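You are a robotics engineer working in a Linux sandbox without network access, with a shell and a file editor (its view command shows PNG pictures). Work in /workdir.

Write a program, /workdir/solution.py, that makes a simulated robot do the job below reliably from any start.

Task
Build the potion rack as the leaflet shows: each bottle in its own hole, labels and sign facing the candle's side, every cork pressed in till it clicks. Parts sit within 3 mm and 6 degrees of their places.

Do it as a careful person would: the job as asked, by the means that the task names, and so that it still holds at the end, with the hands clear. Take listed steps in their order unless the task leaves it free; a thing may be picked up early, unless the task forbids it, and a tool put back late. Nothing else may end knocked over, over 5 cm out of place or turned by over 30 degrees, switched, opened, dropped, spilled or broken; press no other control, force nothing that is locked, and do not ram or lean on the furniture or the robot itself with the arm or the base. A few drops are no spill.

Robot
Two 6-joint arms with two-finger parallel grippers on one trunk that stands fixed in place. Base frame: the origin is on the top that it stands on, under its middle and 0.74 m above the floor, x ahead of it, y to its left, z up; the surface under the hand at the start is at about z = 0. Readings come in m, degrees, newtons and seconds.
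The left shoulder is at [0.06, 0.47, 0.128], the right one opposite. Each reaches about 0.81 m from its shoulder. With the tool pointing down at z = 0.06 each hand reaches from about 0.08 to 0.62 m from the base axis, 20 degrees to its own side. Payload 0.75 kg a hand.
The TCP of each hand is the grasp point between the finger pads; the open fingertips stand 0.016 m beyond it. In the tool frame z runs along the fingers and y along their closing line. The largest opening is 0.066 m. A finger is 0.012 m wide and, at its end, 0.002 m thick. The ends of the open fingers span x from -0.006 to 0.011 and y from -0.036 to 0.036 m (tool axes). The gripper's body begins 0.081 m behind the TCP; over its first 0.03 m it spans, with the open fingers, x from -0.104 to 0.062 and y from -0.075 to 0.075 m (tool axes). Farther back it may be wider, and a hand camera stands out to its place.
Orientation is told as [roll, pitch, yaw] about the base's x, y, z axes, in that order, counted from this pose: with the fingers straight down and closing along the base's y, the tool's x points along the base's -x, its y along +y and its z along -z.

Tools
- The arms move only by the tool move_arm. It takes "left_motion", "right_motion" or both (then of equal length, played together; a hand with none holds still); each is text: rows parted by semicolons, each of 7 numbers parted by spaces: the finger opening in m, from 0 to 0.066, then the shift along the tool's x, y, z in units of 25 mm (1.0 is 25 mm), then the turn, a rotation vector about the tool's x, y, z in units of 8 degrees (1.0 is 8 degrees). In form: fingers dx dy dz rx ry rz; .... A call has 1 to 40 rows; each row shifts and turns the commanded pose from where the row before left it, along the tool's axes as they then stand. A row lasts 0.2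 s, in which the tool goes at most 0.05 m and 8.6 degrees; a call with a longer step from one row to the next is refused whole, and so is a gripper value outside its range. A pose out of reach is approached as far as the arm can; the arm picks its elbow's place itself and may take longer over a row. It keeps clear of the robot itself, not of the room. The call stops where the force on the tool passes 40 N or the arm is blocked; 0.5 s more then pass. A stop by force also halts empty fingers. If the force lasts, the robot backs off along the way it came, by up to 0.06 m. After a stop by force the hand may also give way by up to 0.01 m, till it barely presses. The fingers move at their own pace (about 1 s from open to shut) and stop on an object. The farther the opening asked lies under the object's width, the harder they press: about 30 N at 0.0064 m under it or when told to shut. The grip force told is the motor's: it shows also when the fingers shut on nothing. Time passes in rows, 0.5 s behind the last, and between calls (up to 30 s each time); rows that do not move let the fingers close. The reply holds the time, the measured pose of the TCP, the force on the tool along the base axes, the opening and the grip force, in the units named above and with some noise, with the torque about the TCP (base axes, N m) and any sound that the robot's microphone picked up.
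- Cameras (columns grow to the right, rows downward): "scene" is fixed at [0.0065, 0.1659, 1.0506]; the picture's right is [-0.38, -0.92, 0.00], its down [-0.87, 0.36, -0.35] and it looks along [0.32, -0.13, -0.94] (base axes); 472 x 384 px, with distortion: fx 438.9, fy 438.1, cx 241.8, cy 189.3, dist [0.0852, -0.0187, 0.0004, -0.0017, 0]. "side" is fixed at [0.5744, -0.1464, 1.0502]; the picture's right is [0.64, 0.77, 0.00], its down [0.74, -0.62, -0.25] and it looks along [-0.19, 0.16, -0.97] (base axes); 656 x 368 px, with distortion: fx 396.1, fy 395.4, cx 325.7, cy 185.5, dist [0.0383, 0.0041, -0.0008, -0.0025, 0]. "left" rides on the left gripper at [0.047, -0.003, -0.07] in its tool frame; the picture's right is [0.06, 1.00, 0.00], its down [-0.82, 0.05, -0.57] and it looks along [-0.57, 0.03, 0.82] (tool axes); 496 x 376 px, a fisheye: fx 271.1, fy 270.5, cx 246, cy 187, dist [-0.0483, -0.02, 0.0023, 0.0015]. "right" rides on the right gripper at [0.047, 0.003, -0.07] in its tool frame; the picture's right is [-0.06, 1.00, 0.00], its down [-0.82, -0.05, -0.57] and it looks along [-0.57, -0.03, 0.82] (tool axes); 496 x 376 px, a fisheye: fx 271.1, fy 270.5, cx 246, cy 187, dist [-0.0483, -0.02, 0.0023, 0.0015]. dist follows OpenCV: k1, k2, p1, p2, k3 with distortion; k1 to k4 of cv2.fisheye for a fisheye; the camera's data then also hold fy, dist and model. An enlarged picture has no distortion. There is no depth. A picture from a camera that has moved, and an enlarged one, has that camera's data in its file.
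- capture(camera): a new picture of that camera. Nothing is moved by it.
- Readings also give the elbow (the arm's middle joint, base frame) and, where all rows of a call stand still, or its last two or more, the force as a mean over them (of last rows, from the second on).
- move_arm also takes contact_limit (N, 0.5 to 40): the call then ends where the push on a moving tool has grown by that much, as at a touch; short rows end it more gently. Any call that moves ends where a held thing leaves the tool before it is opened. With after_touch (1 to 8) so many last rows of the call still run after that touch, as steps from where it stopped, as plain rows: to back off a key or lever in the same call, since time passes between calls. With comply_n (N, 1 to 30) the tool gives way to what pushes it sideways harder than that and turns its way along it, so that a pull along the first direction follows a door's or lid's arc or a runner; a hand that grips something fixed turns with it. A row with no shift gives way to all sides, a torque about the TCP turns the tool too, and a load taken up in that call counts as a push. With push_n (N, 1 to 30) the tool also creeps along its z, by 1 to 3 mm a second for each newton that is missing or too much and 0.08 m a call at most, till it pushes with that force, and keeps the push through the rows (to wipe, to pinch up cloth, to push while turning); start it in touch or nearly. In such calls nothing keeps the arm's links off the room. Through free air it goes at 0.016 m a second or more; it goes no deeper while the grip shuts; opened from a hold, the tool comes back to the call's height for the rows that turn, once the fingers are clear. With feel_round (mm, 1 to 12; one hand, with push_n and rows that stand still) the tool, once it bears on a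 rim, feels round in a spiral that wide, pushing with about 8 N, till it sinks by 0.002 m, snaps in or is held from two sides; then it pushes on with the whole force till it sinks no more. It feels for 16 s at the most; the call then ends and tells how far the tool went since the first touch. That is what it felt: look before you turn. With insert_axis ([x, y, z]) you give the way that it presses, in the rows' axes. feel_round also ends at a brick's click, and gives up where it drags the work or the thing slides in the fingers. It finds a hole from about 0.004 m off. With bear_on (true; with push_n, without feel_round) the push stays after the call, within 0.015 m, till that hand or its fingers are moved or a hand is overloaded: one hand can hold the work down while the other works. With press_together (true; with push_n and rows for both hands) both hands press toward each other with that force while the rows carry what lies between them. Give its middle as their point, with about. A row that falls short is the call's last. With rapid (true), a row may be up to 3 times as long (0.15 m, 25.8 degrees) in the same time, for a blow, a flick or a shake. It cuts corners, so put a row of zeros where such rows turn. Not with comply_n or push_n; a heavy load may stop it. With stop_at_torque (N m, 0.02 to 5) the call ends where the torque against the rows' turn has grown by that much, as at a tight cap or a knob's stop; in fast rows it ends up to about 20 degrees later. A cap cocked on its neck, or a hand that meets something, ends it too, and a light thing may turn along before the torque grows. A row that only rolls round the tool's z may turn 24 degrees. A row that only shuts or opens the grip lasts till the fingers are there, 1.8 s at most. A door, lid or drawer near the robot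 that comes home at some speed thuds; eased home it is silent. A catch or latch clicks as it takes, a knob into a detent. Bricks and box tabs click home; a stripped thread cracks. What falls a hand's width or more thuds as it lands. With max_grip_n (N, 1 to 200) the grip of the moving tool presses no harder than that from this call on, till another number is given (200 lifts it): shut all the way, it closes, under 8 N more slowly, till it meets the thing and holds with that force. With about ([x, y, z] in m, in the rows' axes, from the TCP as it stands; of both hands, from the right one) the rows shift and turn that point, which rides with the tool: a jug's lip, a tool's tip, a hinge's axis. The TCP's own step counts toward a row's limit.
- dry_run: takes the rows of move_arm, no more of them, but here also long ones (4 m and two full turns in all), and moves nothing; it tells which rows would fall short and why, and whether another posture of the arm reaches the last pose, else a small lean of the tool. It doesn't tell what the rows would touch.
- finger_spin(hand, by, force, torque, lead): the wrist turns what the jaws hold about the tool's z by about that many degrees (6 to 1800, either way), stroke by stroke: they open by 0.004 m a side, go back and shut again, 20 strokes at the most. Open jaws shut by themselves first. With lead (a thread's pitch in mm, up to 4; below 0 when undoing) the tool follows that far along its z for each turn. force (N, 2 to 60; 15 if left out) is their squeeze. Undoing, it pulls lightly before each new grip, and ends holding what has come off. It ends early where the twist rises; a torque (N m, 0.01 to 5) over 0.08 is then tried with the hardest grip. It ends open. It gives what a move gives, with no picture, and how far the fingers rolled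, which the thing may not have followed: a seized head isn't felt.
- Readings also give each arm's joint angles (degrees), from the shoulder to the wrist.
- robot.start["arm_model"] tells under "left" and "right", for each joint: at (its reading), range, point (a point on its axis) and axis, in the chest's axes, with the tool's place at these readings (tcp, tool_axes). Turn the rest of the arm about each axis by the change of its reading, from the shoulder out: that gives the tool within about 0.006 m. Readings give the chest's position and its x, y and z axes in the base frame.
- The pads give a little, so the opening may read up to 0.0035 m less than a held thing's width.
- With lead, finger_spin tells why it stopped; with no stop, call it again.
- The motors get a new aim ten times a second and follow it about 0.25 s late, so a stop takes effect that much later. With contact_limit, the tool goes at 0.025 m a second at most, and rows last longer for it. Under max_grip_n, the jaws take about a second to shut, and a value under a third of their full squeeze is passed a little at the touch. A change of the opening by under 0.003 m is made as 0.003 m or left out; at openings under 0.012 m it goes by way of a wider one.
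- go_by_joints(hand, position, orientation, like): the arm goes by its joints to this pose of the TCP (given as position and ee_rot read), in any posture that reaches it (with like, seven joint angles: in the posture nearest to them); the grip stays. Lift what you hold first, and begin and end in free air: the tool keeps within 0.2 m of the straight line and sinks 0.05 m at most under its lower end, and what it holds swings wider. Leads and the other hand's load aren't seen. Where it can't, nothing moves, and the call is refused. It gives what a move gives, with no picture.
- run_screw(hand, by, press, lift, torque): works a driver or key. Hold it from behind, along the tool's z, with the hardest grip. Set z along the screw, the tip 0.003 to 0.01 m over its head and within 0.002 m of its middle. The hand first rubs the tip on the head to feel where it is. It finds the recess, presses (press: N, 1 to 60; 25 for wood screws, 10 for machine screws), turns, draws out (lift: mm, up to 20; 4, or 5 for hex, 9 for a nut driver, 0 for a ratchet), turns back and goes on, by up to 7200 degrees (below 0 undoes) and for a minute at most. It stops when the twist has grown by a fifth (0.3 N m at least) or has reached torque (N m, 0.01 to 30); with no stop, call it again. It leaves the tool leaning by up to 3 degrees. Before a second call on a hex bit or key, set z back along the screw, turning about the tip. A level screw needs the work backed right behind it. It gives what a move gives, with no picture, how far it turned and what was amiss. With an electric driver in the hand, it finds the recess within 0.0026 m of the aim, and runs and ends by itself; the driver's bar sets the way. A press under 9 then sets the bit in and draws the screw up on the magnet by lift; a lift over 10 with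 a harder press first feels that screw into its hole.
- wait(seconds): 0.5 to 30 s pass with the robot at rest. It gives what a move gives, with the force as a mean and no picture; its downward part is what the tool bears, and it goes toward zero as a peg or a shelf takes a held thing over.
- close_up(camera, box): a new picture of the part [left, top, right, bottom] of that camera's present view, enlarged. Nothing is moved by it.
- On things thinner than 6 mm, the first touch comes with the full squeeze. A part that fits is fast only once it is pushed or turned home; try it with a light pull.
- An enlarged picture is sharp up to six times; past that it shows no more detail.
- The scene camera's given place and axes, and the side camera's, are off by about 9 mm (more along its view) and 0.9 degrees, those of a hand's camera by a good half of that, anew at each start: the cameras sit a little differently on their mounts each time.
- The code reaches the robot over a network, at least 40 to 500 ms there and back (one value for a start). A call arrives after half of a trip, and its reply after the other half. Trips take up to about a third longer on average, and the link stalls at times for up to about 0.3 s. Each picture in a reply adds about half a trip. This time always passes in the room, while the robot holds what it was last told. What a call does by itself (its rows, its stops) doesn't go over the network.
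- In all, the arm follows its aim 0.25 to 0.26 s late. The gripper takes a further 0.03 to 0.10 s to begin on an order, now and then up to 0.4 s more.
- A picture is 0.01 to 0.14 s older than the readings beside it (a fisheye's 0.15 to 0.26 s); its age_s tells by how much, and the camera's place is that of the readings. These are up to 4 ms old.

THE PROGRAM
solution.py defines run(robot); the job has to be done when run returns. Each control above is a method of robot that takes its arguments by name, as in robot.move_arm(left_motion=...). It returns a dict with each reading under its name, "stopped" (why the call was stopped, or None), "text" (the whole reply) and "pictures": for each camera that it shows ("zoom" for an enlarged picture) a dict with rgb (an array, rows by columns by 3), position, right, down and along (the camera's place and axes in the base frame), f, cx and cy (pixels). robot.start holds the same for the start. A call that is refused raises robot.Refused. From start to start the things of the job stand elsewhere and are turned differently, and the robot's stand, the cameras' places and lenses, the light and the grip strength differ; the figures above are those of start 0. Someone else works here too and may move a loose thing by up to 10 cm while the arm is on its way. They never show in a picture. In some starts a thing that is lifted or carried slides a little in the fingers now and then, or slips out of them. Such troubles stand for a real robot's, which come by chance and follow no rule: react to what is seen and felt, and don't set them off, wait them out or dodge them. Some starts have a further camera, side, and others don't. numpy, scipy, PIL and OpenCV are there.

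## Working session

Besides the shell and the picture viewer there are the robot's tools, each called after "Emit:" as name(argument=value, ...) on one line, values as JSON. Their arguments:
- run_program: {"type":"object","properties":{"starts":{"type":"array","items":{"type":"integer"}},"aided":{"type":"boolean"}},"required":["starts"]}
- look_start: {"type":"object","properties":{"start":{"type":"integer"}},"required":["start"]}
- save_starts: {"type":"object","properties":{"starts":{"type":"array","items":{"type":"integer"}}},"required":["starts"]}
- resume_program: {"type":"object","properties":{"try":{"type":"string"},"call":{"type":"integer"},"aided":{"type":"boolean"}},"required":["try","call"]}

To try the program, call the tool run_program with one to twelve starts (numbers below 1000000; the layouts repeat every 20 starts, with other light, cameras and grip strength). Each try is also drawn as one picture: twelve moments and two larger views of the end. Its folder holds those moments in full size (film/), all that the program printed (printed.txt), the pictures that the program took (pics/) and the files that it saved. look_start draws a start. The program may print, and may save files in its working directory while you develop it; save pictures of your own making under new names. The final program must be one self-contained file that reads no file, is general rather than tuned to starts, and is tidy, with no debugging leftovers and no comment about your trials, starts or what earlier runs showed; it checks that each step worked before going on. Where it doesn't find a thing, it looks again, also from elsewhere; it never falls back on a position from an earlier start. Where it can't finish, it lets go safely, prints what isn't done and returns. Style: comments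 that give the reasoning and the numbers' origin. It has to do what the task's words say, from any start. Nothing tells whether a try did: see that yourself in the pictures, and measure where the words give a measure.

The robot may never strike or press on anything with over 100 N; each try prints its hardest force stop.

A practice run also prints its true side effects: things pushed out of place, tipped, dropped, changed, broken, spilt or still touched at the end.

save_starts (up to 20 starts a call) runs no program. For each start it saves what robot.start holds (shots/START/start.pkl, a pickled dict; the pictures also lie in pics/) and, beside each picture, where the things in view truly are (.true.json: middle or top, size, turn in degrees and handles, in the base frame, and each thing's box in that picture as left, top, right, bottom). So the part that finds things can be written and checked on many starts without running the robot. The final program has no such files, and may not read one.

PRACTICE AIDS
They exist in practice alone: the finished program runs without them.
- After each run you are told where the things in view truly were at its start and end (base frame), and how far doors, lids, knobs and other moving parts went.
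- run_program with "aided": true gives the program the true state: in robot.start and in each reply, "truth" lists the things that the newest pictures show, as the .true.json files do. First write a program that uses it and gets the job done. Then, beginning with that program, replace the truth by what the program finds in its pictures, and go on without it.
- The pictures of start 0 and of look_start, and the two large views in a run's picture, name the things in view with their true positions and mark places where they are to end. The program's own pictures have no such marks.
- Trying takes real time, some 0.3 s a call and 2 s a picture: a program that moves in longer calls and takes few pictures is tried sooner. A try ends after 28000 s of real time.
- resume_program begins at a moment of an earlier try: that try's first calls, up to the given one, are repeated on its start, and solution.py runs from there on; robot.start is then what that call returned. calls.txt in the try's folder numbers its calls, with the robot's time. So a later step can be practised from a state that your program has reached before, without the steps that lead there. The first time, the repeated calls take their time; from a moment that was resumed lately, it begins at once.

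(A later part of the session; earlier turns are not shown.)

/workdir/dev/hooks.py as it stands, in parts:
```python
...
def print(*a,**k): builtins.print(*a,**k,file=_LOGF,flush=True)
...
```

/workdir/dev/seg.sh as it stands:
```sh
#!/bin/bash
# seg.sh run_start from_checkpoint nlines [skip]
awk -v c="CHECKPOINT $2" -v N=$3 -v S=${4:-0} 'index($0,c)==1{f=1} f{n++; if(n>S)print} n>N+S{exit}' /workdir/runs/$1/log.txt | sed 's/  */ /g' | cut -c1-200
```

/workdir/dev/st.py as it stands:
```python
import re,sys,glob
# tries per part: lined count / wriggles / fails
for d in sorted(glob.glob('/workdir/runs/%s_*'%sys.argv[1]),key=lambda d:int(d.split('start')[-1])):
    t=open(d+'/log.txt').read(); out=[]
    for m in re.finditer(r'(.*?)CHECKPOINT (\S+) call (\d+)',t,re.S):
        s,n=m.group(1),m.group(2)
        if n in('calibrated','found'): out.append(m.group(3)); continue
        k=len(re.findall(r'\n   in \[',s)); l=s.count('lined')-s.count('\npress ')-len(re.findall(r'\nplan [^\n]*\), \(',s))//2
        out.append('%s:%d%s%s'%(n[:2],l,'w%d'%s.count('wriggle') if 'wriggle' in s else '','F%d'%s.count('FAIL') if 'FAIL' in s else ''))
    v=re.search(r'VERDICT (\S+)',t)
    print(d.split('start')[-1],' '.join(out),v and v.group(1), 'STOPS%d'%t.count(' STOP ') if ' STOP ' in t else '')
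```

Emit:
run_program(starts=[11,12,13,14,15,16,17,18,19,1], aided=true)

```text
start 11: the program ran to its end; ended at 1442 s after 950 calls; force stops 0; side effects: none; picture: runs/056_start11/film.png
truly, at the start (base frame, m): rack end middle [0.46, 0.275, 0.069], turned -90.0 degrees; rack end middle [0.46, -0.305, 0.069], turned -90.0 degrees; holed shelf middle [0.237, -0.015, 0.018], turned -90.0 degrees; potion bottle middle [0.284, 0.159, 0.041], turned 39.0 degrees; potion bottle middle [0.572, -0.32, 0.033], turned 175.0 degrees; potion bottle middle [0.567, 0.264, 0.033], turned 100.0 degrees; potion bottle middle [0.331, -0.252, 0.041], turned -105.0 degrees; potions sign middle [0.47, -0.015, 0.027], turned -90.0 degrees; resin candle middle [0.571, -0.267, 0.03], turned -133.0 degrees; cork stopper middle [0.419, 0.202, 0.018], turned -32.0 degrees; cork stopper middle [0.225, -0.283, 0.018], turned -40.0 degrees; cork stopper middle [0.17, 0.05, 0.01], turned 44.0 degrees; cork stopper middle [0.215, -0.178, 0.018], turned -36.0 degrees; potion rack plinth middle [0.335, -0.015, 0.015], turned -90.0 degrees; potion project board middle [0.355, -0.015, 0.008], turned -90.0 degrees; potion leaflet middle [0.616, -0.015, 0.133], turned -90.0 degrees
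truly, at the end (base frame, m): rack end middle [0.347, 0.083, 0.074], turned -90.0 degrees; rack end middle [0.347, -0.111, 0.074], turned -90.0 degrees; holed shelf middle [0.347, -0.014, 0.041], turned -90.0 degrees; potion bottle middle [0.347, 0.056, 0.054], turned -90.0 degrees; potion bottle middle [0.347, 0.01, 0.054], turned -90.0 degrees; potion bottle middle [0.347, -0.036, 0.054], turned -90.0 degrees; potion bottle middle [0.346, -0.082, 0.054], turned -90.0 degrees; potions sign middle [0.347, -0.014, 0.132], turned -90.0 degrees; resin candle middle [0.306, -0.076, 0.042], turned 180.0 degrees; cork stopper middle [0.347, 0.056, 0.089], turned -156.0 degrees; cork stopper middle [0.346, -0.082, 0.089], turned -71.0 degrees; cork stopper middle [0.347, 0.01, 0.089], turned 180.0 degrees; cork stopper middle [0.347, -0.036, 0.089], turned -38.0 degrees; purple t-shirt middle [0.333, 0.479, 0.032], its own corners (two of the hem, then the upper outer ends) [[0.254, 0.475, 0.001], [0.326, 0.483, 0.001], [0.382, 0.381, 0.001], [0.278, 0.556, 0.001]], the middle of its top edge [0.417, 0.457, 0.005], 20% lying open; cotton napkin middle [0.354, -0.488, 0.023], its own corners [[0.36, -0.498, 0.001], [0.314, -0.585, 0.001], [0.379, -0.514, 0.001], [0.401, -0.366, 0.001]], 21% lying open; potion rack plinth middle [0.335, -0.014, 0.015], turned -90.0 degrees
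VERDICT ok 950 93

start 12: the program ran to its end; ended at 1112 s after 755 calls; force stops 0; side effects: none; picture: runs/056_start12/film.png
truly, at the start (base frame, m): rack end middle [0.41, 0.225, 0.069], turned -90.0 degrees; rack end middle [0.41, -0.355, 0.069], turned -90.0 degrees; holed shelf middle [0.187, -0.065, 0.018], turned -90.0 degrees; potion bottle middle [0.223, 0.308, 0.015], turned -36.0 degrees; potion bottle middle [0.208, -0.28, 0.041], turned -76.0 degrees; potion bottle middle [0.299, 0.322, 0.016], turned -102.0 degrees; potion bottle middle [0.166, -0.379, 0.041], turned 172.0 degrees; potions sign middle [0.42, -0.065, 0.027], turned -90.0 degrees; resin candle middle [0.357, -0.247, 0.038], turned -117.0 degrees; cork stopper middle [0.404, 0.2, 0.018], turned -92.0 degrees; cork stopper middle [0.345, -0.307, 0.018], turned -164.0 degrees; cork stopper middle [0.304, 0.094, 0.018], turned -103.0 degrees; cork stopper middle [0.171, -0.228, 0.018], turned 27.0 degrees; cotton napkin middle [0.304, -0.538, 0.023], its own corners [[0.31, -0.548, 0.001], [0.264, -0.635, 0.001], [0.329, -0.564, 0.001], [0.351, -0.416, 0.001]], 21% lying open; purple t-shirt middle [0.283, 0.43, 0.031], its own corners (two of the hem, then the upper outer ends) [[0.204, 0.425, 0.001], [0.276, 0.433, 0.001], [0.333, 0.332, 0.001], [0.228, 0.506, 0.001]], the middle of its top edge [0.367, 0.407, 0.005], 20% lying open; potion rack plinth middle [0.285, -0.065, 0.015], turned -90.0 degrees
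truly, at the end (base frame, m): rack end middle [0.296, 0.032, 0.074], turned -90.0 degrees; rack end middle [0.297, -0.162, 0.074], turned -90.0 degrees; holed shelf middle [0.296, -0.065, 0.041], turned -90.0 degrees; potion bottle middle [0.296, 0.003, 0.054], turned -90.0 degrees; potion bottle middle [0.296, -0.042, 0.054], turned -90.0 degrees; potion bottle middle [0.296, -0.089, 0.054], turned -90.0 degrees; potion bottle middle [0.166, -0.379, 0.041], turned 172.0 degrees; potions sign middle [0.42, -0.065, 0.027], turned -90.0 degrees; resin candle middle [0.357, -0.247, 0.038], turned -117.0 degrees; cork stopper middle [0.404, 0.2, 0.018], turned -92.0 degrees; cork stopper middle [0.345, -0.307, 0.018], turned -164.0 degrees; cork stopper middle [0.304, 0.094, 0.018], turned -103.0 degrees; cork stopper middle [0.171, -0.228, 0.018], turned 27.0 degrees; purple t-shirt middle [0.283, 0.43, 0.031], its own corners (two of the hem, then the upper outer ends) [[0.204, 0.425, 0.001], [0.276, 0.433, 0.001], [0.333, 0.332, 0.001], [0.228, 0.506, 0.001]], the middle of its top edge [0.367, 0.407, 0.005], 20% lying open; cotton napkin middle [0.304, -0.538, 0.023], its own corners [[0.31, -0.548, 0.001], [0.264, -0.635, 0.001], [0.329, -0.564, 0.001], [0.351, -0.416, 0.001]], 21% lying open; potion rack plinth middle [0.285, -0.065, 0.015], turned -90.0 degrees
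Stopped: the blue bottle could not be set in its place
Not done: blue bottle, cork of the green bottle, cork of the purple bottle, cork of the red bottle, cork of the blue bottle, sign, candle
VERDICT BAD 755 75

start 13: the program ran to its end; ended at 1300 s after 910 calls; force stops 0; side effects: none; picture: runs/056_start13/film.png
truly, at the start (base frame, m): rack end middle [0.46, 0.275, 0.069], turned -90.0 degrees; rack end middle [0.46, -0.305, 0.069], turned -90.0 degrees; holed shelf middle [0.237, -0.015, 0.018], turned -90.0 degrees; potion bottle middle [0.3, 0.202, 0.041], turned -4.0 degrees; potion bottle middle [0.43, -0.162, 0.041], turned 129.0 degrees; potion bottle middle [0.416, 0.24, 0.041], turned -155.0 degrees; potion bottle middle [0.568, -0.319, 0.033], turned -71.0 degrees; potions sign middle [0.47, -0.015, 0.027], turned -90.0 degrees; resin candle middle [0.25, -0.304, 0.038], turned -148.0 degrees; cork stopper middle [0.151, 0.057, 0.01], turned 133.0 degrees; cork stopper middle [0.454, -0.334, 0.018], turned 39.0 degrees; cork stopper middle [0.242, 0.257, 0.018], turned -78.0 degrees; cork stopper middle [0.547, -0.26, 0.01], turned -18.0 degrees; potion rack plinth middle [0.335, -0.015, 0.015], turned -90.0 degrees; potion project board middle [0.355, -0.015, 0.008], turned -90.0 degrees; potion leaflet middle [0.616, -0.015, 0.133], turned -90.0 degrees
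truly, at the end (base frame, m): rack end middle [0.346, 0.082, 0.074], turned -90.0 degrees; rack end middle [0.347, -0.112, 0.074], turned -90.0 degrees; holed shelf middle [0.347, -0.016, 0.041], turned -90.0 degrees; potion bottle middle [0.347, 0.053, 0.054], turned -90.0 degrees; potion bottle middle [0.347, 0.007, 0.054], turned -90.0 degrees; potion bottle middle [0.347, -0.038, 0.054], turned -89.0 degrees; potion bottle middle [0.347, -0.085, 0.054], turned -90.0 degrees; potions sign middle [0.347, -0.015, 0.132], turned -90.0 degrees; resin candle middle [0.306, -0.077, 0.042], turned 118.0 degrees; cork stopper middle [0.347, 0.007, 0.089], turned -132.0 degrees; cork stopper middle [0.347, -0.085, 0.089], turned 52.0 degrees; cork stopper middle [0.347, 0.053, 0.089], turned -48.0 degrees; cork stopper middle [0.347, -0.038, 0.089], turned -17.0 degrees; purple t-shirt middle [0.333, 0.479, 0.032], its own corners (two of the hem, then the upper outer ends) [[0.254, 0.475, 0.001], [0.326, 0.483, 0.001], [0.382, 0.381, 0.001], [0.278, 0.556, 0.001]], the middle of its top edge [0.417, 0.457, 0.005], 20% lying open; cotton napkin middle [0.354, -0.488, 0.023], its own corners [[0.36, -0.498, 0.001], [0.314, -0.585, 0.001], [0.379, -0.514, 0.001], [0.401, -0.366, 0.001]], 21% lying open; potion rack plinth middle [0.335, -0.015, 0.015], turned -90.0 degrees
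VERDICT ok 910 91

start 14: the program ran to its end; ended at 17806 s after 9049 calls; force stops 0; side effects: none; picture: runs/056_start14/film.png
truly, at the start (base frame, m): rack end middle [0.46, 0.275, 0.069], turned -90.0 degrees; rack end middle [0.46, -0.305, 0.069], turned -90.0 degrees; holed shelf middle [0.237, -0.015, 0.018], turned -90.0 degrees; potion bottle middle [0.361, 0.304, 0.041], turned -26.0 degrees; potion bottle middle [0.42, -0.118, 0.041], turned 35.0 degrees; potion bottle middle [0.369, 0.143, 0.041], turned 178.0 degrees; potion bottle middle [0.147, -0.211, 0.015], turned 29.0 degrees; potions sign middle [0.47, -0.015, 0.027], turned -90.0 degrees; resin candle middle [0.394, -0.325, 0.038], turned 177.0 degrees; cork stopper middle [0.576, 0.248, 0.01], turned -143.0 degrees; cork stopper middle [0.181, -0.251, 0.01], turned -53.0 degrees; cork stopper middle [0.215, 0.128, 0.018], turned -8.0 degrees; cork stopper middle [0.133, -0.34, 0.01], turned 38.0 degrees; potion rack plinth middle [0.335, -0.015, 0.015], turned -90.0 degrees; potion project board middle [0.355, -0.015, 0.008], turned -90.0 degrees; potion leaflet middle [0.616, -0.015, 0.133], turned -90.0 degrees
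truly, at the end (base frame, m): rack end middle [0.346, 0.064, 0.076], turned -90.0 degrees; rack end middle [0.346, -0.176, 0.019], turned 90.0 degrees; holed shelf middle [0.346, -0.025, 0.038], turned -90.0 degrees; potion bottle middle [0.361, 0.301, 0.041], turned -26.0 degrees; potion bottle middle [0.42, -0.121, 0.041], turned 35.0 degrees; potion bottle middle [0.369, 0.14, 0.041], turned 178.0 degrees; potion bottle middle [0.147, -0.211, 0.015], turned 29.0 degrees; potions sign middle [0.47, -0.019, 0.027], turned -90.0 degrees; resin candle middle [0.394, -0.329, 0.038], turned 177.0 degrees; cork stopper middle [0.576, 0.248, 0.01], turned -143.0 degrees; cork stopper middle [0.181, -0.251, 0.01], turned -53.0 degrees; cork stopper middle [0.215, 0.124, 0.018], turned -8.0 degrees; cork stopper middle [0.133, -0.34, 0.01], turned 38.0 degrees; purple t-shirt middle [0.333, 0.479, 0.032], its own corners (two of the hem, then the upper outer ends) [[0.254, 0.475, 0.001], [0.326, 0.483, 0.001], [0.382, 0.381, 0.001], [0.278, 0.556, 0.001]], the middle of its top edge [0.417, 0.457, 0.005], 20% lying open; cotton napkin middle [0.354, -0.488, 0.023], its own corners [[0.36, -0.498, 0.001], [0.314, -0.585, 0.001], [0.379, -0.514, 0.001], [0.401, -0.366, 0.001]], 21% lying open; potion rack plinth middle [0.334, -0.019, 0.015], turned -90.0 degrees
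Stopped: the shelf could not be set in its place
Not done: shelf, green bottle, purple bottle, red bottle, blue bottle, cork of the green bottle, cork of the purple bottle, cork of the red bottle, cork of the blue bottle, sign, candle
VERDICT BAD 9049 505

start 15: the program ran to its end; ended at 8308 s after 3792 calls; force stops 0; side effects: none; picture: runs/056_start15/film.png
truly, at the start (base frame, m): rack end middle [0.46, 0.275, 0.069], turned -90.0 degrees; rack end middle [0.46, -0.305, 0.069], turned -90.0 degrees; holed shelf middle [0.237, -0.015, 0.018], turned -90.0 degrees; potion bottle middle [0.315, 0.364, 0.015], turned -121.0 degrees; potion bottle middle [0.512, -0.384, 0.033], turned -69.0 degrees; potion bottle middle [0.133, 0.084, 0.033], turned -101.0 degrees; potion bottle middle [0.106, -0.095, 0.033], turned -147.0 degrees; potions sign middle [0.47, -0.015, 0.027], turned -90.0 degrees; resin candle middle [0.423, -0.104, 0.038], turned 68.0 degrees; cork stopper middle [0.23, 0.168, 0.018], turned 65.0 degrees; cork stopper middle [0.377, -0.337, 0.018], turned -44.0 degrees; cork stopper middle [0.303, 0.137, 0.018], turned 6.0 degrees; cork stopper middle [0.214, -0.231, 0.018], turned 150.0 degrees; potion rack plinth middle [0.335, -0.015, 0.015], turned -90.0 degrees; potion project board middle [0.355, -0.015, 0.008], turned -90.0 degrees; potion leaflet middle [0.616, -0.015, 0.133], turned -90.0 degrees
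truly, at the end (base frame, m): rack end middle [0.338, 0.122, 0.069], turned -93.0 degrees; rack end middle [0.345, -0.121, 0.074], turned -90.0 degrees; holed shelf middle [0.331, 0.021, 0.031], turned -93.0 degrees; potion bottle middle [0.315, 0.364, 0.015], turned -121.0 degrees; potion bottle middle [0.512, -0.384, 0.033], turned -69.0 degrees; potion bottle middle [0.133, 0.084, 0.033], turned -101.0 degrees; potion bottle middle [0.106, -0.095, 0.033], turned -147.0 degrees; potions sign middle [0.468, -0.027, 0.027], turned -90.0 degrees; resin candle middle [0.422, -0.115, 0.038], turned 69.0 degrees; cork stopper middle [0.229, 0.156, 0.018], turned 65.0 degrees; cork stopper middle [0.376, -0.349, 0.018], turned -44.0 degrees; cork stopper middle [0.302, 0.126, 0.018], turned 6.0 degrees; cork stopper middle [0.213, -0.243, 0.018], turned 150.0 degrees; purple t-shirt middle [0.333, 0.48, 0.032], its own corners (two of the hem, then the upper outer ends) [[0.254, 0.475, 0.001], [0.326, 0.483, 0.001], [0.382, 0.381, 0.001], [0.278, 0.556, 0.001]], the middle of its top edge [0.417, 0.457, 0.005], 20% lying open; cotton napkin middle [0.354, -0.488, 0.023], its own corners [[0.36, -0.498, 0.001], [0.314, -0.585, 0.001], [0.379, -0.514, 0.001], [0.401, -0.366, 0.001]], 21% lying open; potion rack plinth middle [0.333, -0.028, 0.015], turned -90.0 degrees
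Stopped: the shelf could not be set in its place
Not done: shelf, green bottle, purple bottle, red bottle, blue bottle, cork of the green bottle, cork of the purple bottle, cork of the red bottle, cork of the blue bottle, sign, candle
VERDICT BAD 3792 271

start 16: the program ran to its end; ended at 2105 s after 1355 calls; force stops 0; side effects: none; picture: runs/056_start16/film.png
truly, at the start (base frame, m): rack end middle [0.46, 0.275, 0.069], turned -90.0 degrees; rack end middle [0.46, -0.305, 0.069], turned -90.0 degrees; holed shelf middle [0.237, -0.015, 0.018], turned -90.0 degrees; potion bottle middle [0.283, 0.253, 0.041], turned 16.0 degrees; potion bottle middle [0.418, -0.256, 0.041], turned -20.0 degrees; potion bottle middle [0.541, 0.271, 0.033], turned 88.0 degrees; potion bottle middle [0.246, -0.391, 0.033], turned -10.0 degrees; potions sign middle [0.47, -0.015, 0.027], turned -90.0 degrees; resin candle middle [0.285, -0.205, 0.038], turned 3.0 degrees; cork stopper middle [0.351, 0.354, 0.01], turned -100.0 degrees; cork stopper middle [0.197, -0.332, 0.018], turned -117.0 degrees; cork stopper middle [0.452, 0.241, 0.018], turned 100.0 degrees; cork stopper middle [0.497, -0.382, 0.01], turned 94.0 degrees; potion rack plinth middle [0.335, -0.015, 0.015], turned -90.0 degrees; potion project board middle [0.355, -0.015, 0.008], turned -90.0 degrees; potion leaflet middle [0.616, -0.015, 0.133], turned -90.0 degrees
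truly, at the end (base frame, m): rack end middle [0.347, 0.081, 0.074], turned -90.0 degrees; rack end middle [0.348, -0.113, 0.074], turned -90.0 degrees; holed shelf middle [0.348, -0.016, 0.041], turned -90.0 degrees; potion bottle middle [0.349, 0.052, 0.054], turned -90.0 degrees; potion bottle middle [0.349, 0.006, 0.054], turned -90.0 degrees; potion bottle middle [0.348, -0.04, 0.054], turned -90.0 degrees; potion bottle middle [0.349, -0.085, 0.054], turned -90.0 degrees; potions sign middle [0.347, -0.015, 0.132], turned -90.0 degrees; resin candle middle [0.306, -0.077, 0.042], turned 5.0 degrees; cork stopper middle [0.349, 0.052, 0.089], turned -59.0 degrees; cork stopper middle [0.348, -0.04, 0.089], turned -142.0 degrees; cork stopper middle [0.349, 0.006, 0.089], turned -55.0 degrees; cork stopper middle [0.349, -0.085, 0.089], turned 138.0 degrees; purple t-shirt middle [0.333, 0.479, 0.032], its own corners (two of the hem, then the upper outer ends) [[0.254, 0.475, 0.001], [0.326, 0.483, 0.001], [0.382, 0.381, 0.001], [0.278, 0.556, 0.001]], the middle of its top edge [0.417, 0.457, 0.005], 20% lying open; cotton napkin middle [0.354, -0.488, 0.023], its own corners [[0.36, -0.498, 0.001], [0.314, -0.585, 0.001], [0.379, -0.514, 0.001], [0.401, -0.366, 0.001]], 21% lying open; potion rack plinth middle [0.335, -0.016, 0.015], turned -90.0 degrees
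VERDICT ok 1355 119

start 17: the program ran to its end; ended at 1414 s after 929 calls; force stops 0; side effects: none; picture: runs/056_start17/film.png
truly, at the start (base frame, m): rack end middle [0.46, 0.275, 0.069], turned -90.0 degrees; rack end middle [0.46, -0.305, 0.069], turned -90.0 degrees; holed shelf middle [0.237, -0.015, 0.018], turned -90.0 degrees; potion bottle middle [0.392, 0.178, 0.041], turned -47.0 degrees; potion bottle middle [0.083, -0.252, 0.033], turned -112.0 degrees; potion bottle middle [0.395, 0.294, 0.041], turned -101.0 degrees; potion bottle middle [0.379, -0.288, 0.041], turned -111.0 degrees; potions sign middle [0.47, -0.015, 0.027], turned -90.0 degrees; resin candle middle [0.244, -0.319, 0.038], turned -130.0 degrees; cork stopper middle [0.127, 0.104, 0.01], turned 172.0 degrees; cork stopper middle [0.496, -0.259, 0.018], turned 127.0 degrees; cork stopper middle [0.331, 0.297, 0.018], turned 158.0 degrees; cork stopper middle [0.453, -0.273, 0.018], turned 100.0 degrees; potion rack plinth middle [0.335, -0.015, 0.015], turned -90.0 degrees; potion project board middle [0.355, -0.015, 0.008], turned -90.0 degrees; potion leaflet middle [0.616, -0.015, 0.133], turned -90.0 degrees
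truly, at the end (base frame, m): rack end middle [0.346, 0.082, 0.074], turned -90.0 degrees; rack end middle [0.347, -0.112, 0.074], turned -90.0 degrees; holed shelf middle [0.346, -0.014, 0.041], turned -90.0 degrees; potion bottle middle [0.346, 0.055, 0.054], turned -90.0 degrees; potion bottle middle [0.346, 0.009, 0.054], turned -90.0 degrees; potion bottle middle [0.346, -0.037, 0.054], turned -90.0 degrees; potion bottle middle [0.347, -0.083, 0.054], turned -90.0 degrees; potions sign middle [0.346, -0.015, 0.132], turned -90.0 degrees; resin candle middle [0.306, -0.077, 0.042], turned 105.0 degrees; cork stopper middle [0.346, 0.009, 0.089], turned -71.0 degrees; cork stopper middle [0.346, -0.037, 0.089], turned 154.0 degrees; cork stopper middle [0.346, 0.055, 0.089], turned 42.0 degrees; cork stopper middle [0.347, -0.083, 0.089], turned 113.0 degrees; purple t-shirt middle [0.333, 0.479, 0.032], its own corners (two of the hem, then the upper outer ends) [[0.254, 0.475, 0.001], [0.326, 0.483, 0.001], [0.382, 0.381, 0.001], [0.278, 0.556, 0.001]], the middle of its top edge [0.417, 0.457, 0.005], 20% lying open; cotton napkin middle [0.354, -0.488, 0.023], its own corners [[0.36, -0.498, 0.001], [0.314, -0.585, 0.001], [0.379, -0.514, 0.001], [0.401, -0.366, 0.001]], 21% lying open; potion rack plinth middle [0.335, -0.015, 0.015], turned -90.0 degrees
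VERDICT ok 929 97

start 18: the program ran to its end; ended at 1242 s after 873 calls; force stops 0; side effects: none; picture: runs/056_start18/film.png
truly, at the start (base frame, m): rack end middle [0.46, 0.275, 0.069], turned -90.0 degrees; rack end middle [0.46, -0.305, 0.069], turned -90.0 degrees; holed shelf middle [0.237, -0.015, 0.018], turned -90.0 degrees; potion bottle middle [0.591, 0.322, 0.033], turned -68.0 degrees; potion bottle middle [0.592, -0.313, 0.033], turned -162.0 degrees; potion bottle middle [0.369, 0.18, 0.041], turned -105.0 degrees; potion bottle middle [0.397, -0.221, 0.041], turned -112.0 degrees; potions sign middle [0.47, -0.015, 0.027], turned -90.0 degrees; resin candle middle [0.217, -0.201, 0.038], turned 0.0 degrees; cork stopper middle [0.474, 0.307, 0.018], turned -16.0 degrees; cork stopper middle [0.327, -0.171, 0.018], turned -13.0 degrees; cork stopper middle [0.407, 0.122, 0.018], turned 28.0 degrees; cork stopper middle [0.46, -0.275, 0.018], turned 113.0 degrees; potion rack plinth middle [0.335, -0.015, 0.015], turned -90.0 degrees; potion project board middle [0.355, -0.015, 0.008], turned -90.0 degrees; potion leaflet middle [0.616, -0.015, 0.133], turned -90.0 degrees
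truly, at the end (base frame, m): rack end middle [0.347, 0.082, 0.074], turned -90.0 degrees; rack end middle [0.347, -0.112, 0.074], turned -90.0 degrees; holed shelf middle [0.347, -0.015, 0.041], turned -90.0 degrees; potion bottle middle [0.347, 0.054, 0.054], turned -90.0 degrees; potion bottle middle [0.347, 0.008, 0.054], turned -90.0 degrees; potion bottle middle [0.347, -0.039, 0.054], turned -90.0 degrees; potion bottle middle [0.347, -0.084, 0.054], turned -90.0 degrees; potions sign middle [0.347, -0.015, 0.132], turned -90.0 degrees; resin candle middle [0.307, -0.077, 0.042], turned -89.0 degrees; cork stopper middle [0.347, 0.054, 0.089], turned -164.0 degrees; cork stopper middle [0.347, -0.039, 0.089], turned -102.0 degrees; cork stopper middle [0.347, 0.008, 0.089], turned 110.0 degrees; cork stopper middle [0.347, -0.084, 0.089], turned 131.0 degrees; purple t-shirt middle [0.333, 0.479, 0.032], its own corners (two of the hem, then the upper outer ends) [[0.254, 0.475, 0.001], [0.326, 0.483, 0.001], [0.382, 0.381, 0.001], [0.278, 0.556, 0.001]], the middle of its top edge [0.417, 0.457, 0.005], 20% lying open; cotton napkin middle [0.354, -0.488, 0.023], its own corners [[0.36, -0.498, 0.001], [0.314, -0.584, 0.001], [0.379, -0.514, 0.001], [0.401, -0.366, 0.001]], 21% lying open; potion rack plinth middle [0.335, -0.015, 0.015], turned -90.0 degrees
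VERDICT ok 873 101

start 19: the program ran to its end; ended at 587 s after 371 calls; force stops 0; side effects: po shelf is still touched; picture: runs/056_start19/film.png
truly, at the start (base frame, m): rack end middle [0.41, 0.225, 0.069], turned -90.0 degrees; rack end middle [0.41, -0.355, 0.069], turned -90.0 degrees; holed shelf middle [0.187, -0.065, 0.018], turned -90.0 degrees; potion bottle middle [0.391, 0.31, 0.015], turned 128.0 degrees; potion bottle middle [0.293, -0.233, 0.041], turned -109.0 degrees; potion bottle middle [0.351, 0.245, 0.041], turned 12.0 degrees; potion bottle middle [0.264, -0.364, 0.041], turned -38.0 degrees; potions sign middle [0.42, -0.065, 0.027], turned -90.0 degrees; resin candle middle [0.361, -0.439, 0.01], turned -1.0 degrees; cork stopper middle [0.392, 0.174, 0.018], turned -105.0 degrees; cork stopper middle [0.372, -0.313, 0.018], turned 75.0 degrees; cork stopper middle [0.163, 0.121, 0.018], turned -112.0 degrees; cork stopper middle [0.245, -0.228, 0.018], turned 85.0 degrees; potion rack plinth middle [0.285, -0.065, 0.015], turned -90.0 degrees; potion project board middle [0.305, -0.065, 0.008], turned -90.0 degrees; potion leaflet middle [0.566, -0.065, 0.133], turned -90.0 degrees
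truly, at the end (base frame, m): rack end middle [0.298, 0.04, 0.076], turned -90.0 degrees; rack end middle [0.295, -0.178, 0.076], turned -90.0 degrees; holed shelf middle [0.298, -0.064, 0.053], turned -90.0 degrees; potion bottle middle [0.391, 0.31, 0.015], turned 128.0 degrees; potion bottle middle [0.292, -0.238, 0.041], turned -109.0 degrees; potion bottle middle [0.35, 0.241, 0.041], turned 12.0 degrees; potion bottle middle [0.263, -0.369, 0.041], turned -38.0 degrees; potions sign middle [0.419, -0.07, 0.027], turned -90.0 degrees; resin candle middle [0.361, -0.439, 0.01], turned -1.0 degrees; cork stopper middle [0.391, 0.169, 0.018], turned -105.0 degrees; cork stopper middle [0.371, -0.318, 0.018], turned 75.0 degrees; cork stopper middle [0.162, 0.116, 0.018], turned -112.0 degrees; cork stopper middle [0.244, -0.233, 0.018], turned 85.0 degrees; potion rack plinth middle [0.284, -0.07, 0.015], turned -90.0 degrees; potion project board middle [0.304, -0.07, 0.008], turned -90.0 degrees; purple t-shirt middle [0.283, 0.43, 0.032], its own corners (two of the hem, then the upper outer ends) [[0.204, 0.425, 0.001], [0.276, 0.433, 0.001], [0.332, 0.331, 0.001], [0.228, 0.506, 0.001]], the middle of its top edge [0.367, 0.407, 0.005], 20% lying open
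Stopped: the shelf could not be set in its place
Not done: shelf, green bottle, purple bottle, red bottle, blue bottle, cork of the green bottle, cork of the purple bottle, cork of the red bottle, cork of the blue bottle, sign, candle
CRASH Failure('no free way for the right hand') [('run', 2059), ('park', 2047), ('go', 1223), ('legs', 1037)]

start 1: the program ran to its end; ended at 1731 s after 1080 calls; force stops 0; side effects: none; picture: runs/056_start1/film.png
truly, at the start (base frame, m): rack end middle [0.46, 0.275, 0.069], turned -90.0 degrees; rack end middle [0.46, -0.305, 0.069], turned -90.0 degrees; holed shelf middle [0.237, -0.015, 0.018], turned -90.0 degrees; potion bottle middle [0.599, 0.247, 0.033], turned 117.0 degrees; potion bottle middle [0.357, -0.336, 0.041], turned 55.0 degrees; potion bottle middle [0.471, 0.232, 0.041], turned -99.0 degrees; potion bottle middle [0.109, -0.123, 0.033], turned -124.0 degrees; potions sign middle [0.47, -0.015, 0.027], turned -90.0 degrees; resin candle middle [0.46, -0.378, 0.008], turned -180.0 degrees; cork stopper middle [0.166, -0.018, 0.01], turned -148.0 degrees; cork stopper middle [0.454, -0.268, 0.018], turned -97.0 degrees; cork stopper middle [0.285, 0.156, 0.018], turned -116.0 degrees; cork stopper middle [0.437, -0.094, 0.018], turned 68.0 degrees; potion rack plinth middle [0.335, -0.015, 0.015], turned -90.0 degrees; potion project board middle [0.355, -0.015, 0.008], turned -90.0 degrees; purple t-shirt middle [0.333, 0.479, 0.032], its own corners (two of the hem, then the upper outer ends) [[0.254, 0.475, 0.001], [0.326, 0.483, 0.001], [0.382, 0.381, 0.001], [0.278, 0.556, 0.001]], the middle of its top edge [0.417, 0.457, 0.005], 20% lying open
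truly, at the end (base frame, m): rack end middle [0.346, 0.082, 0.074], turned -90.0 degrees; rack end middle [0.347, -0.112, 0.074], turned -90.0 degrees; holed shelf middle [0.347, -0.015, 0.041], turned -90.0 degrees; potion bottle middle [0.346, 0.055, 0.054], turned -90.0 degrees; potion bottle middle [0.346, 0.009, 0.054], turned -90.0 degrees; potion bottle middle [0.346, -0.037, 0.054], turned -90.0 degrees; potion bottle middle [0.347, -0.083, 0.054], turned -90.0 degrees; potions sign middle [0.346, -0.015, 0.132], turned -90.0 degrees; resin candle middle [0.305, -0.077, 0.042], turned 133.0 degrees; cork stopper middle [0.346, 0.009, 0.089], turned -28.0 degrees; cork stopper middle [0.347, -0.083, 0.089], turned -75.0 degrees; cork stopper middle [0.346, 0.055, 0.089], turned -58.0 degrees; cork stopper middle [0.346, -0.037, 0.089], turned 173.0 degrees; purple t-shirt middle [0.333, 0.479, 0.032], its own corners (two of the hem, then the upper outer ends) [[0.254, 0.475, 0.001], [0.326, 0.483, 0.001], [0.382, 0.381, 0.001], [0.278, 0.556, 0.001]], the middle of its top edge [0.417, 0.457, 0.005], 20% lying open; cotton napkin middle [0.354, -0.488, 0.023], its own corners [[0.36, -0.498, 0.001], [0.314, -0.585, 0.001], [0.379, -0.514, 0.001], [0.401, -0.366, 0.001]], 21% lying open; potion rack plinth middle [0.334, -0.015, 0.015], turned -90.0 degrees
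VERDICT ok 1080 106
```

```bash
cd /workdir; python3 dev/st.py 056; for s in 14 15 19; do echo == $s; dev/seg.sh 056_start$s left_end 36 | grep -v "tone\|strokes\|   rack\|plinth\|^ wriggle" | cut -c1-180; done
```

```text
1 105 172 ri:1 le:1 sh:1 gr:1 pu:1 re:1 bl:1 co:1F1 co:1 co:1 co:1 si:1 ca:3 ok 
11 105 168 ri:3 le:1 sh:1 gr:1 pu:1w1 re:1 bl:1 co:1 co:1 co:2 co:1 si:1 ca:1 ok 
12 103 148 ri:1 le:2 sh:4 gr:2 pu:1 re:1 BAD 
13 105 178 ri:1 le:1 sh:1 gr:1 pu:1 re:1 bl:1 co:1 co:1 co:1 co:2 si:1 ca:1 ok 
14 102 159 ri:1 le:2 BAD STOPS1
15 105 160 ri:1 le:1 BAD 
16 105 178 ri:1 le:1 sh:1 gr:1 pu:1 re:1 bl:1 co:1 co:19F2 co:1 co:5 si:1 ca:2 ok 
17 105 181 ri:1 le:1F1 sh:1 gr:1 pu:1 re:1 bl:1 co:1 co:1 co:1F1 co:1 si:1 ca:2 ok 
18 105 162 ri:1 le:1 sh:2 gr:1 pu:1 re:1 bl:1 co:1 co:1 co:1 co:1 si:1 ca:1 ok 
19 103 156 ri:1 le:3w1 None 
== 14
CHECKPOINT left_end call 292
plan shelf 6.4 [('right', [-0.0, -10.0], 1.8, 1.6, [346.0, -10.0, 39.0], 0)]
 pre shelf 0.83 0.78 368 [-0.08 0.07 0.03 0.23 -0.06 -0.11]
 at grasp [ 0.02 0.12 -0.41 -1.57 -0.25 -0.94] 7 [ 0.02 0.1 -0.12 -1.25 -0.75 -2.33]
 hold shelf 0.9 0.85 [ 0.18 0.09 0.07 -0.01 -0.38 -0.37] 0.0138
plan shelf 4.47 [('right', [0.0, -10.0], 0.0, 1.5, [346.0, -10.0, 39.0], 0)]
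 rack right 0.98 [-0.06 -0. 0.1 -0.27 0.53 -0.16]
 hold shelf 0.83 0.81 [ 0.24 0.11 -0.06 0.08 -0.17 0.14] 0.0138
 host right end 0.68 [-0.18 1.12 -0.05]
 host left end 0.76 [-0.62 -0.58 -0.05]
 lined 4 sink [-0. -0.4 2.8] [ 0.9 -0.4 2.4] [ 1.3 -0.7 2.2] [ 1.6 -0.9 0.2] [ 1.8 -0.7 0.1] [ 1.9 -0.1 -0.2] [ 1.5 0.4 -6. ] [-1. -2. 1.6]
 hold shelf 0.56 0.53 [ 0.51 -0.03 -1.4 -0.07 -0.13 -2.15] 0.0138
 in [-0.91 0.02 0.93 1.26 0.21 -4.53]
 [339] TRUTH rack end [346.0, -108.0, 74.0] -90.0 5
 [343] TRUTH rack end [346.0, -119.0, 74.0] -90.0 3
 [345] TRUTH rack end [348.0, 88.0, 73.0] -90.0 10
 [345] TRUTH rack end [346.0, -123.0, 74.0] -90.0 7
 [347] TRUTH rack end [349.0, 94.0, 73.0] -90.0 16
 [347] TRUTH rack end [346.0, -131.0, 73.0] -90.0 16
 down [ 0.68 -0.28 0.44 0.37 2.83 3.75] [2. 1.7 6.8]
 [350] TRUTH rack end [347.0, -136.0, 72.0] -91.0 21
 down 3 [ 0.58 -0.2 0.52 0.39 1.71 1.64] [ 3.8 7.1 11.4]
 rack right 0.64 [-0.07 0.01 -0.01 -0.26 -3.16 -0.11]
 CHECK shelf 0.91 0.87 [-0.21 0.53 -0.37] [0.8 5.5 2.5]
 FAIL shelf 358 the shelf does not sit in its place
plan shelf 4.96 [('right', [180.0, 20.0], 0.6, 1.4, [346.0, -10.0, 39.0], 0)]
 pre shelf 0.79 0.75 240 [-0.11 -0.43 0.04 -0.75 -2.93 0.08]
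 at grasp [0.09 0.08 0.13 0.09 0.56 0.16] 0 [0.09 0.08 0.13 0.09 0.56 0.16]
plan shelf 4.37 [('right', [-180.0, 20.0], 0.0, 1.4, [346.0, -10.0, 39.0], 0)]
== 15
CHECKPOINT left_end call 260
plan shelf 5.83 [('right', [180.0, 0.0], 0.3, 2.6, [343.0, -12.0, 39.0], 0)]
 pre shelf 0.55 0.55 367 [ 0.04 -0.18 0.01 -0.29 -0.33 -0.49]
 at grasp [ 0.16 0. -0.02 -0.1 0.78 -1.13] 0 [ 0.16 0. -0.02 -0.1 0.78 -1.13]
 hold shelf 0.95 0.86 [ 0.12 -0.02 -0.09 -0.06 0.02 0.01] 0.0136
plan shelf 5.47 [('right', [180.0, -0.0], 0.0, 2.5, [343.0, -12.0, 39.0], 0)]
 rack right 0.97 [ 0.02 0.07 -0.25 -0.04 0.09 -0.14]
 hold shelf 0.92 0.86 [-0.01 0. 0.02 0.06 0.19 -0.35] 0.0136
 host right end 0.82 [ 0.1 0.28 -0. ]
 host left end 0.96 [ 0.23 -0.59 -0.01]
 lined 22 sink [ 0.2 -0.2 2.4] [ 0.5 -0.8 1.1] [ 0.9 -0.5 0.6] [ 1. -1.1 -4.4] [ 1. -1.2 -6.1] [1.6 2.7 4.1]
 hold shelf 0.54 0.53 [-0.26 0.09 0.79 0.41 -0.35 -3.58] 0.0136
 in [-0.47 0.11 -1.11 1.44 -0.92 -3.5 ]
 [315] TRUTH rack end [347.0, 77.0, 74.0] -90.0 4
 [317] TRUTH rack end [346.0, -109.0, 74.0] -90.0 6
 [318] TRUTH potions sign [470.0, -20.0, 27.0] -90.0 0
 [318] TRUTH resin candle [423.0, -109.0, 38.0] 68.0 0
 [318] TRUTH cork stopper [230.0, 163.0, 17.0] 65.0 0
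 [318] TRUTH cork stopper [377.0, -342.0, 18.0] -44.0 0
 [318] TRUTH cork stopper [303.0, 132.0, 17.0] 6.0 0
 [318] TRUTH cork stopper [214.0, -236.0, 17.0] 150.0 0
 [318] TRUTH potion project board [354.0, -20.0, 8.0] -90.0 0
 FAIL shelf 322 the shelf jams
 [325] TRUTH rack end [334.0, 126.0, 67.0] -92.0 17
 [325] TRUTH rack end [345.0, -121.0, 74.0] -90.0 5
 [325] TRUTH holed shelf [329.0, 21.0, 31.0] -93.0 4
 [325] TRUTH potions sign [468.0, -27.0, 27.0] -90.0 0
 [325] TRUTH resin candle [422.0, -115.0, 38.0] 69.0 0
 [325] TRUTH cork stopper [229.0, 156.0, 18.0] 65.0 0
 [325] TRUTH cork stopper [376.0, -349.0, 18.0] -44.0 0
== 19
CHECKPOINT left_end call 265
plan shelf 3.98 [('right', [-0.0, 10.0], 0.5, 0.5, [298.0, -64.0, 39.0], 0)]
 pre shelf 0.8 0.75 301 [-0.09 0.03 -0.04 0.18 0.16 -0.38]
 at grasp [-0.09 0.16 -0.09 -0.36 0.02 -2.94] 6 [ 0.21 0.13 -0.13 -0.47 0.03 0.19]
 hold shelf 0.81 0.83 [ 0.2 -0.11 0.03 -0.12 -0.17 -0.08] 0.0136
plan shelf 3.56 [('right', [-0.0, 10.0], 0.0, 0.6, [298.0, -64.0, 39.0], 0)]
 rack right 0.95 [ 0.01 0.02 0.11 -0.39 0.25 -0.38]
 hold shelf 0.84 0.83 [ 0.28 -0.06 0.05 0.17 -0.1 -0.05] 0.0136
 host right end 0.58 [-0.14 0.32 -0.02]
 host left end 0.95 [-0.11 -0.15 -0.01]
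 lined 6 sink [ 0.1 -0.4 1.7] [-0.2 -0.5 -0.3] [-0.4 -0.8 -2.4] [-0.2 -0.7 -6.3] [-0.5 -2.2 1.8]
 hold shelf 0.56 0.53 [ 0.1 0.24 0.32 0.07 -0.03 -2.95] 0.0136
 in [-0.25 1.04 -0.28 0.19 -0.77 -3.8 ]
 [308] TRUTH rack end [296.0, 27.0, 74.0] -90.0 5
 [309] TRUTH rack end [296.0, -158.0, 74.0] -90.0 5
 [312] TRUTH potion bottle [292.0, -237.0, 41.0] -109.0 0
 [312] TRUTH potion bottle [264.0, -368.0, 41.0] -38.0 0
 [312] TRUTH cork stopper [372.0, -317.0, 17.0] 75.0 0
 [312] TRUTH cork stopper [162.0, 117.0, 17.0] -112.0 0
 [312] TRUTH cork stopper [244.0, -232.0, 17.0] 85.0 0
 [312] TRUTH potion project board [304.0, -69.0, 8.0] -90.0 0
 [313] TRUTH potion bottle [350.0, 241.0, 41.0] 12.0 0
 [313] TRUTH potions sign [419.0, -69.0, 27.0] -90.0 0
 [313] TRUTH cork stopper [391.0, 170.0, 18.0] -105.0 0
 [315] TRUTH rack end [297.0, 29.0, 79.0] -90.0 3
 [315] TRUTH rack end [295.0, -168.0, 74.0] -90.0 0
 [317] TRUTH rack end [295.0, -173.0, 74.0] -90.0 6
 [318] TRUTH rack end [297.0, 39.0, 74.0] -90.0 13
 [318] TRUTH rack end [295.0, -179.0, 73.0] -90.0 12
 down [-0.1 0.05 0.22 -0.65 -0.27 0.49] [0.7 0.8 5.3]
```

```bash
cd /workdir; cat > dev/sv.py <<'EOF'
import sys,numpy as np
np.set_printoptions(precision=2,suppress=True,linewidth=200,sign=' ')
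def load(run):
    out=[]
    for l in open('/workdir/runs/%s/servo.txt'%run):
        w=l.split(); v=np.array(w[5:],float)
        out.append(dict(n=int(w[0]),side=w[1],by=w[2],held=w[3],rows=int(w[4]),q0=v[:6],a0=v[6:12],q=v[12:18],a=v[18:24],f=v[24:]))
    return out
if __name__=='__main__':
    for d in load(sys.argv[1]):
        if int(sys.argv[2])<=d['n']<=int(sys.argv[3]):
            f=lambda v:' '.join('%5.2f'%x for x in v)
            print(d['n'],d['by'].split('/')[1][:7].ljust(7),'da',f(d['a']-d['a0']),'| dq',f(d['q']-d['q0']),'| lag',f(d['a']-d['q']))
EOF
grep -n "shelf" runs/056_start19/servo.txt | head -3 | cut -c1-60; python3 dev/sv.py 056_start19 282 305;  python3 dev/sv.py 056_start15 272 312 | cut -c1-140
```

```text
124:281 right pick/move/drive shelf 6 67.988 53.835 83.733 8
125:286 right go/follow/drive shelf 17 68.009 55.894 80.517 
126:293 right try_mouth/lower/drive shelf 5 56.523 50.71 49.
286 follow  da -11.62 -7.56 -31.69 -1.59 27.40 -8.33 | dq -11.45 -5.11 -30.68 -1.67 26.90 -7.86 | lag -0.44 -0.21 -1.35  0.07  0.31 -0.53
293 lower   da -0.14  2.76  6.04  0.56 -5.49 -0.97 | dq -0.32  0.50  5.45  0.55 -5.21 -1.30 | lag -0.21  2.12 -0.59  0.07 -0.03 -0.21
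294 line_up da -0.17 -1.28 -0.47  0.00  0.00  0.00 | dq -0.07  0.10  0.13  0.09 -0.19 -0.07 | lag -0.31  0.74 -1.19 -0.02  0.15 -0.14
295 line_up da -0.15 -0.59 -0.23  0.00  0.00  0.00 | dq -0.14  0.02 -0.31 -0.03 -0.03  0.00 | lag -0.32  0.14 -1.11  0.00  0.19 -0.14
296 line_up da -0.04  0.00  0.00  0.00  0.00  0.00 | dq -0.17  0.01 -0.15  0.04  0.08 -0.04 | lag -0.19  0.12 -0.96 -0.04  0.10 -0.10
297 line_up da  0.13 -0.32  0.00  0.00  0.00  0.00 | dq  0.04 -0.11  0.02 -0.05 -0.04  0.02 | lag -0.11 -0.09 -0.98  0.01  0.14 -0.12
298 line_up da  0.07  0.00  0.48  0.00  0.00  0.00 | dq -0.01 -0.15 -0.05  0.17  0.00 -0.02 | lag -0.03  0.06 -0.45 -0.17  0.14 -0.11
299 line_up da  0.00  0.00  0.26  0.00  0.00  0.00 | dq -0.04 -0.13  0.06  0.02  0.17 -0.07 | lag  0.01  0.19 -0.26 -0.18 -0.03 -0.04
300 sink    da  0.00 -0.55  0.00  0.00  0.00  0.00 | dq  0.04 -0.21  0.05 -0.05  0.03  0.10 | lag -0.03 -0.15 -0.31 -0.13 -0.06 -0.14
301 sink    da  0.00 -0.38  0.00  0.00  0.00  0.00 | dq -0.00 -0.14  0.18 -0.01 -0.10 -0.05 | lag -0.03 -0.38 -0.49 -0.12  0.04 -0.09
302 sink    da  0.00 -0.37  0.00  0.00  0.00  0.00 | dq  0.02 -0.55 -0.12 -0.06  0.09  0.05 | lag -0.05 -0.20 -0.37 -0.06 -0.06 -0.14
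275 follow  da -11.08 -11.50 -39.90  0.30 29.59 -11.38 | dq -11.17 -9.67 -40.21  0.26 29.88 -11.34 | lag  0.19  0.48 -0.70  0.20  0.34  0.00
282 lower   da -0.61  4.12  8.72  0.15 -7.10  0.02 | dq -0.29  2.27  9.03 -0.07 -7.40  0.15 | lag -0.15  2.28 -1.15  0.35  0.80 -0.11
283 line_up da  0.36  0.00 -0.16  0.00  0.00  0.00 | dq -0.01  0.03  0.03  0.14 -0.03 -0.01 | lag  0.22  2.25 -1.33  0.21  0.83 -0.10
284 line_up da  0.14  0.00 -0.15  0.00  0.00  0.00 | dq  0.11  0.20  0.26  0.05 -0.15  0.01 | lag  0.26  2.05 -1.75  0.16  0.98 -0.11
285 line_up da  0.05  0.00 -0.22  0.00  0.00  0.00 | dq  0.01 -0.11 -0.66  0.14  0.50 -0.22 | lag  0.30  2.16 -1.31  0.01  0.47  0.11
286 line_up da  0.00 -1.12 -0.14  0.00  0.00  0.00 | dq  0.01  0.02 -0.05 -0.04 -0.06  0.11 | lag  0.29  1.02 -1.40  0.05  0.53 -0.00
287 line_up da  0.00 -0.54  0.00  0.00  0.00  0.00 | dq  0.17 -0.08 -0.17 -0.01  0.09  0.16 | lag  0.13  0.56 -1.23  0.06  0.44 -0.16
288 line_up da -0.31 -0.30  0.00  0.00  0.00  0.00 | dq  0.02  0.09  0.19 -0.12 -0.29  0.02 | lag -0.20  0.17 -1.43  0.18  0.72 -0.18
289 line_up da -0.13  0.00  0.00  0.00  0.00  0.00 | dq -0.06 -0.02 -0.03  0.01  0.01 -0.16 | lag -0.27  0.19 -1.39  0.17  0.72 -0.02
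290 line_up da -0.05  0.00  0.60  0.00  0.00  0.00 | dq -0.21 -0.01 -0.04  0.00  0.03 -0.01 | lag -0.12  0.20 -0.75  0.17  0.69 -0.01
291 line_up da  0.28  0.00  0.28  0.00  0.00  0.00 | dq  0.02 -0.10  0.54 -0.00 -0.05  0.05 | lag  0.14  0.30 -1.00  0.17  0.74 -0.06
292 line_up da  0.13  0.00 -0.24  0.00  0.00  0.00 | dq  0.01  0.04  0.09  0.03  0.09  0.01 | lag  0.26  0.26 -1.33  0.14  0.65 -0.08
293 line_up da  0.07  0.00 -0.37  0.00  0.00  0.00 | dq  0.23  0.01 -0.34 -0.07  0.08  0.01 | lag  0.11  0.25 -1.36  0.21  0.57 -0.08
294 line_up da -0.27  0.00 -0.19  0.00  0.00  0.00 | dq -0.11 -0.02 -0.05  0.23  0.04 -0.10 | lag -0.05  0.28 -1.50 -0.02  0.53  0.02
295 line_up da -0.17  0.00 -0.18  0.00  0.00  0.00 | dq -0.14 -0.03 -0.03  0.05 -0.08  0.06 | lag -0.08  0.30 -1.66 -0.07  0.62 -0.04
296 line_up da  0.19  0.00 -0.10  0.00  0.00  0.00 | dq  0.01 -0.09 -0.34 -0.03  0.11 -0.00 | lag  0.10  0.40 -1.42 -0.03  0.51 -0.03
297 line_up da  0.10  0.00  0.00  0.00  0.00  0.00 | dq -0.01  0.12 -0.08 -0.02 -0.16 -0.02 | lag  0.21  0.28 -1.34 -0.02  0.67 -0.02
298 line_up da  0.06  0.00  0.72  0.00  0.00  0.00 | dq -0.00 -0.13 -0.14  0.03  0.16  0.10 | lag  0.27  0.41 -0.48 -0.05  0.52 -0.11
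299 line_up da  0.04  0.00  0.27  0.00  0.00  0.00 | dq  0.01  0.13  0.72  0.02 -0.24 -0.06 | lag  0.29  0.28 -0.94 -0.07  0.75 -0.06
300 line_up da  0.00  0.00 -0.12  0.00  0.00  0.00 | dq  0.03 -0.07 -0.09 -0.05  0.10 -0.07 | lag  0.27  0.35 -0.97 -0.02  0.65  0.02
301 line_up da  0.00  0.00 -0.13  0.00  0.00  0.00 | dq  0.18 -0.05 -0.10 -0.05  0.13  0.08 | lag  0.08  0.40 -1.00  0.04  0.52 -0.06
302 line_up da -0.28  0.00 -0.16  0.00  0.00  0.00 | dq  0.01  0.06 -0.06 -0.12 -0.07  0.00 | lag -0.21  0.34 -1.10  0.16  0.59 -0.06
303 line_up da -0.11  0.00  0.00  0.00  0.00  0.00 | dq -0.08  0.07  0.10  0.05 -0.12 -0.07 | lag -0.24  0.28 -1.20  0.10  0.71  0.01
304 line_up da -0.05  0.00  0.00  0.00  0.00  0.00 | dq -0.06 -0.15 -0.25 -0.05  0.18 -0.06 | lag -0.24  0.43 -0.95  0.15  0.53  0.07
305 sink    da  0.00 -0.40  0.00  0.00  0.00  0.00 | dq -0.08 -0.18 -0.07  0.06  0.18  0.12 | lag -0.16  0.20 -0.88  0.09  0.35 -0.05
306 sink    da  0.00 -0.32  0.00  0.00  0.00  0.00 | dq -0.01  0.01  0.12 -0.04 -0.24  0.10 | lag -0.15 -0.12 -1.00  0.12  0.59 -0.15
307 sink    da  0.00 -0.32  0.00  0.00  0.00  0.00 | dq -0.07 -0.34  0.34  0.05 -0.19 -0.03 | lag -0.08 -0.11 -1.34  0.07  0.78 -0.11
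308 sink    da  0.00 -0.32  0.00  0.00  0.00  0.00 | dq  0.01 -0.04  0.25 -0.05 -0.20  0.03 | lag -0.09 -0.38 -1.59  0.12  0.98 -0.14
```

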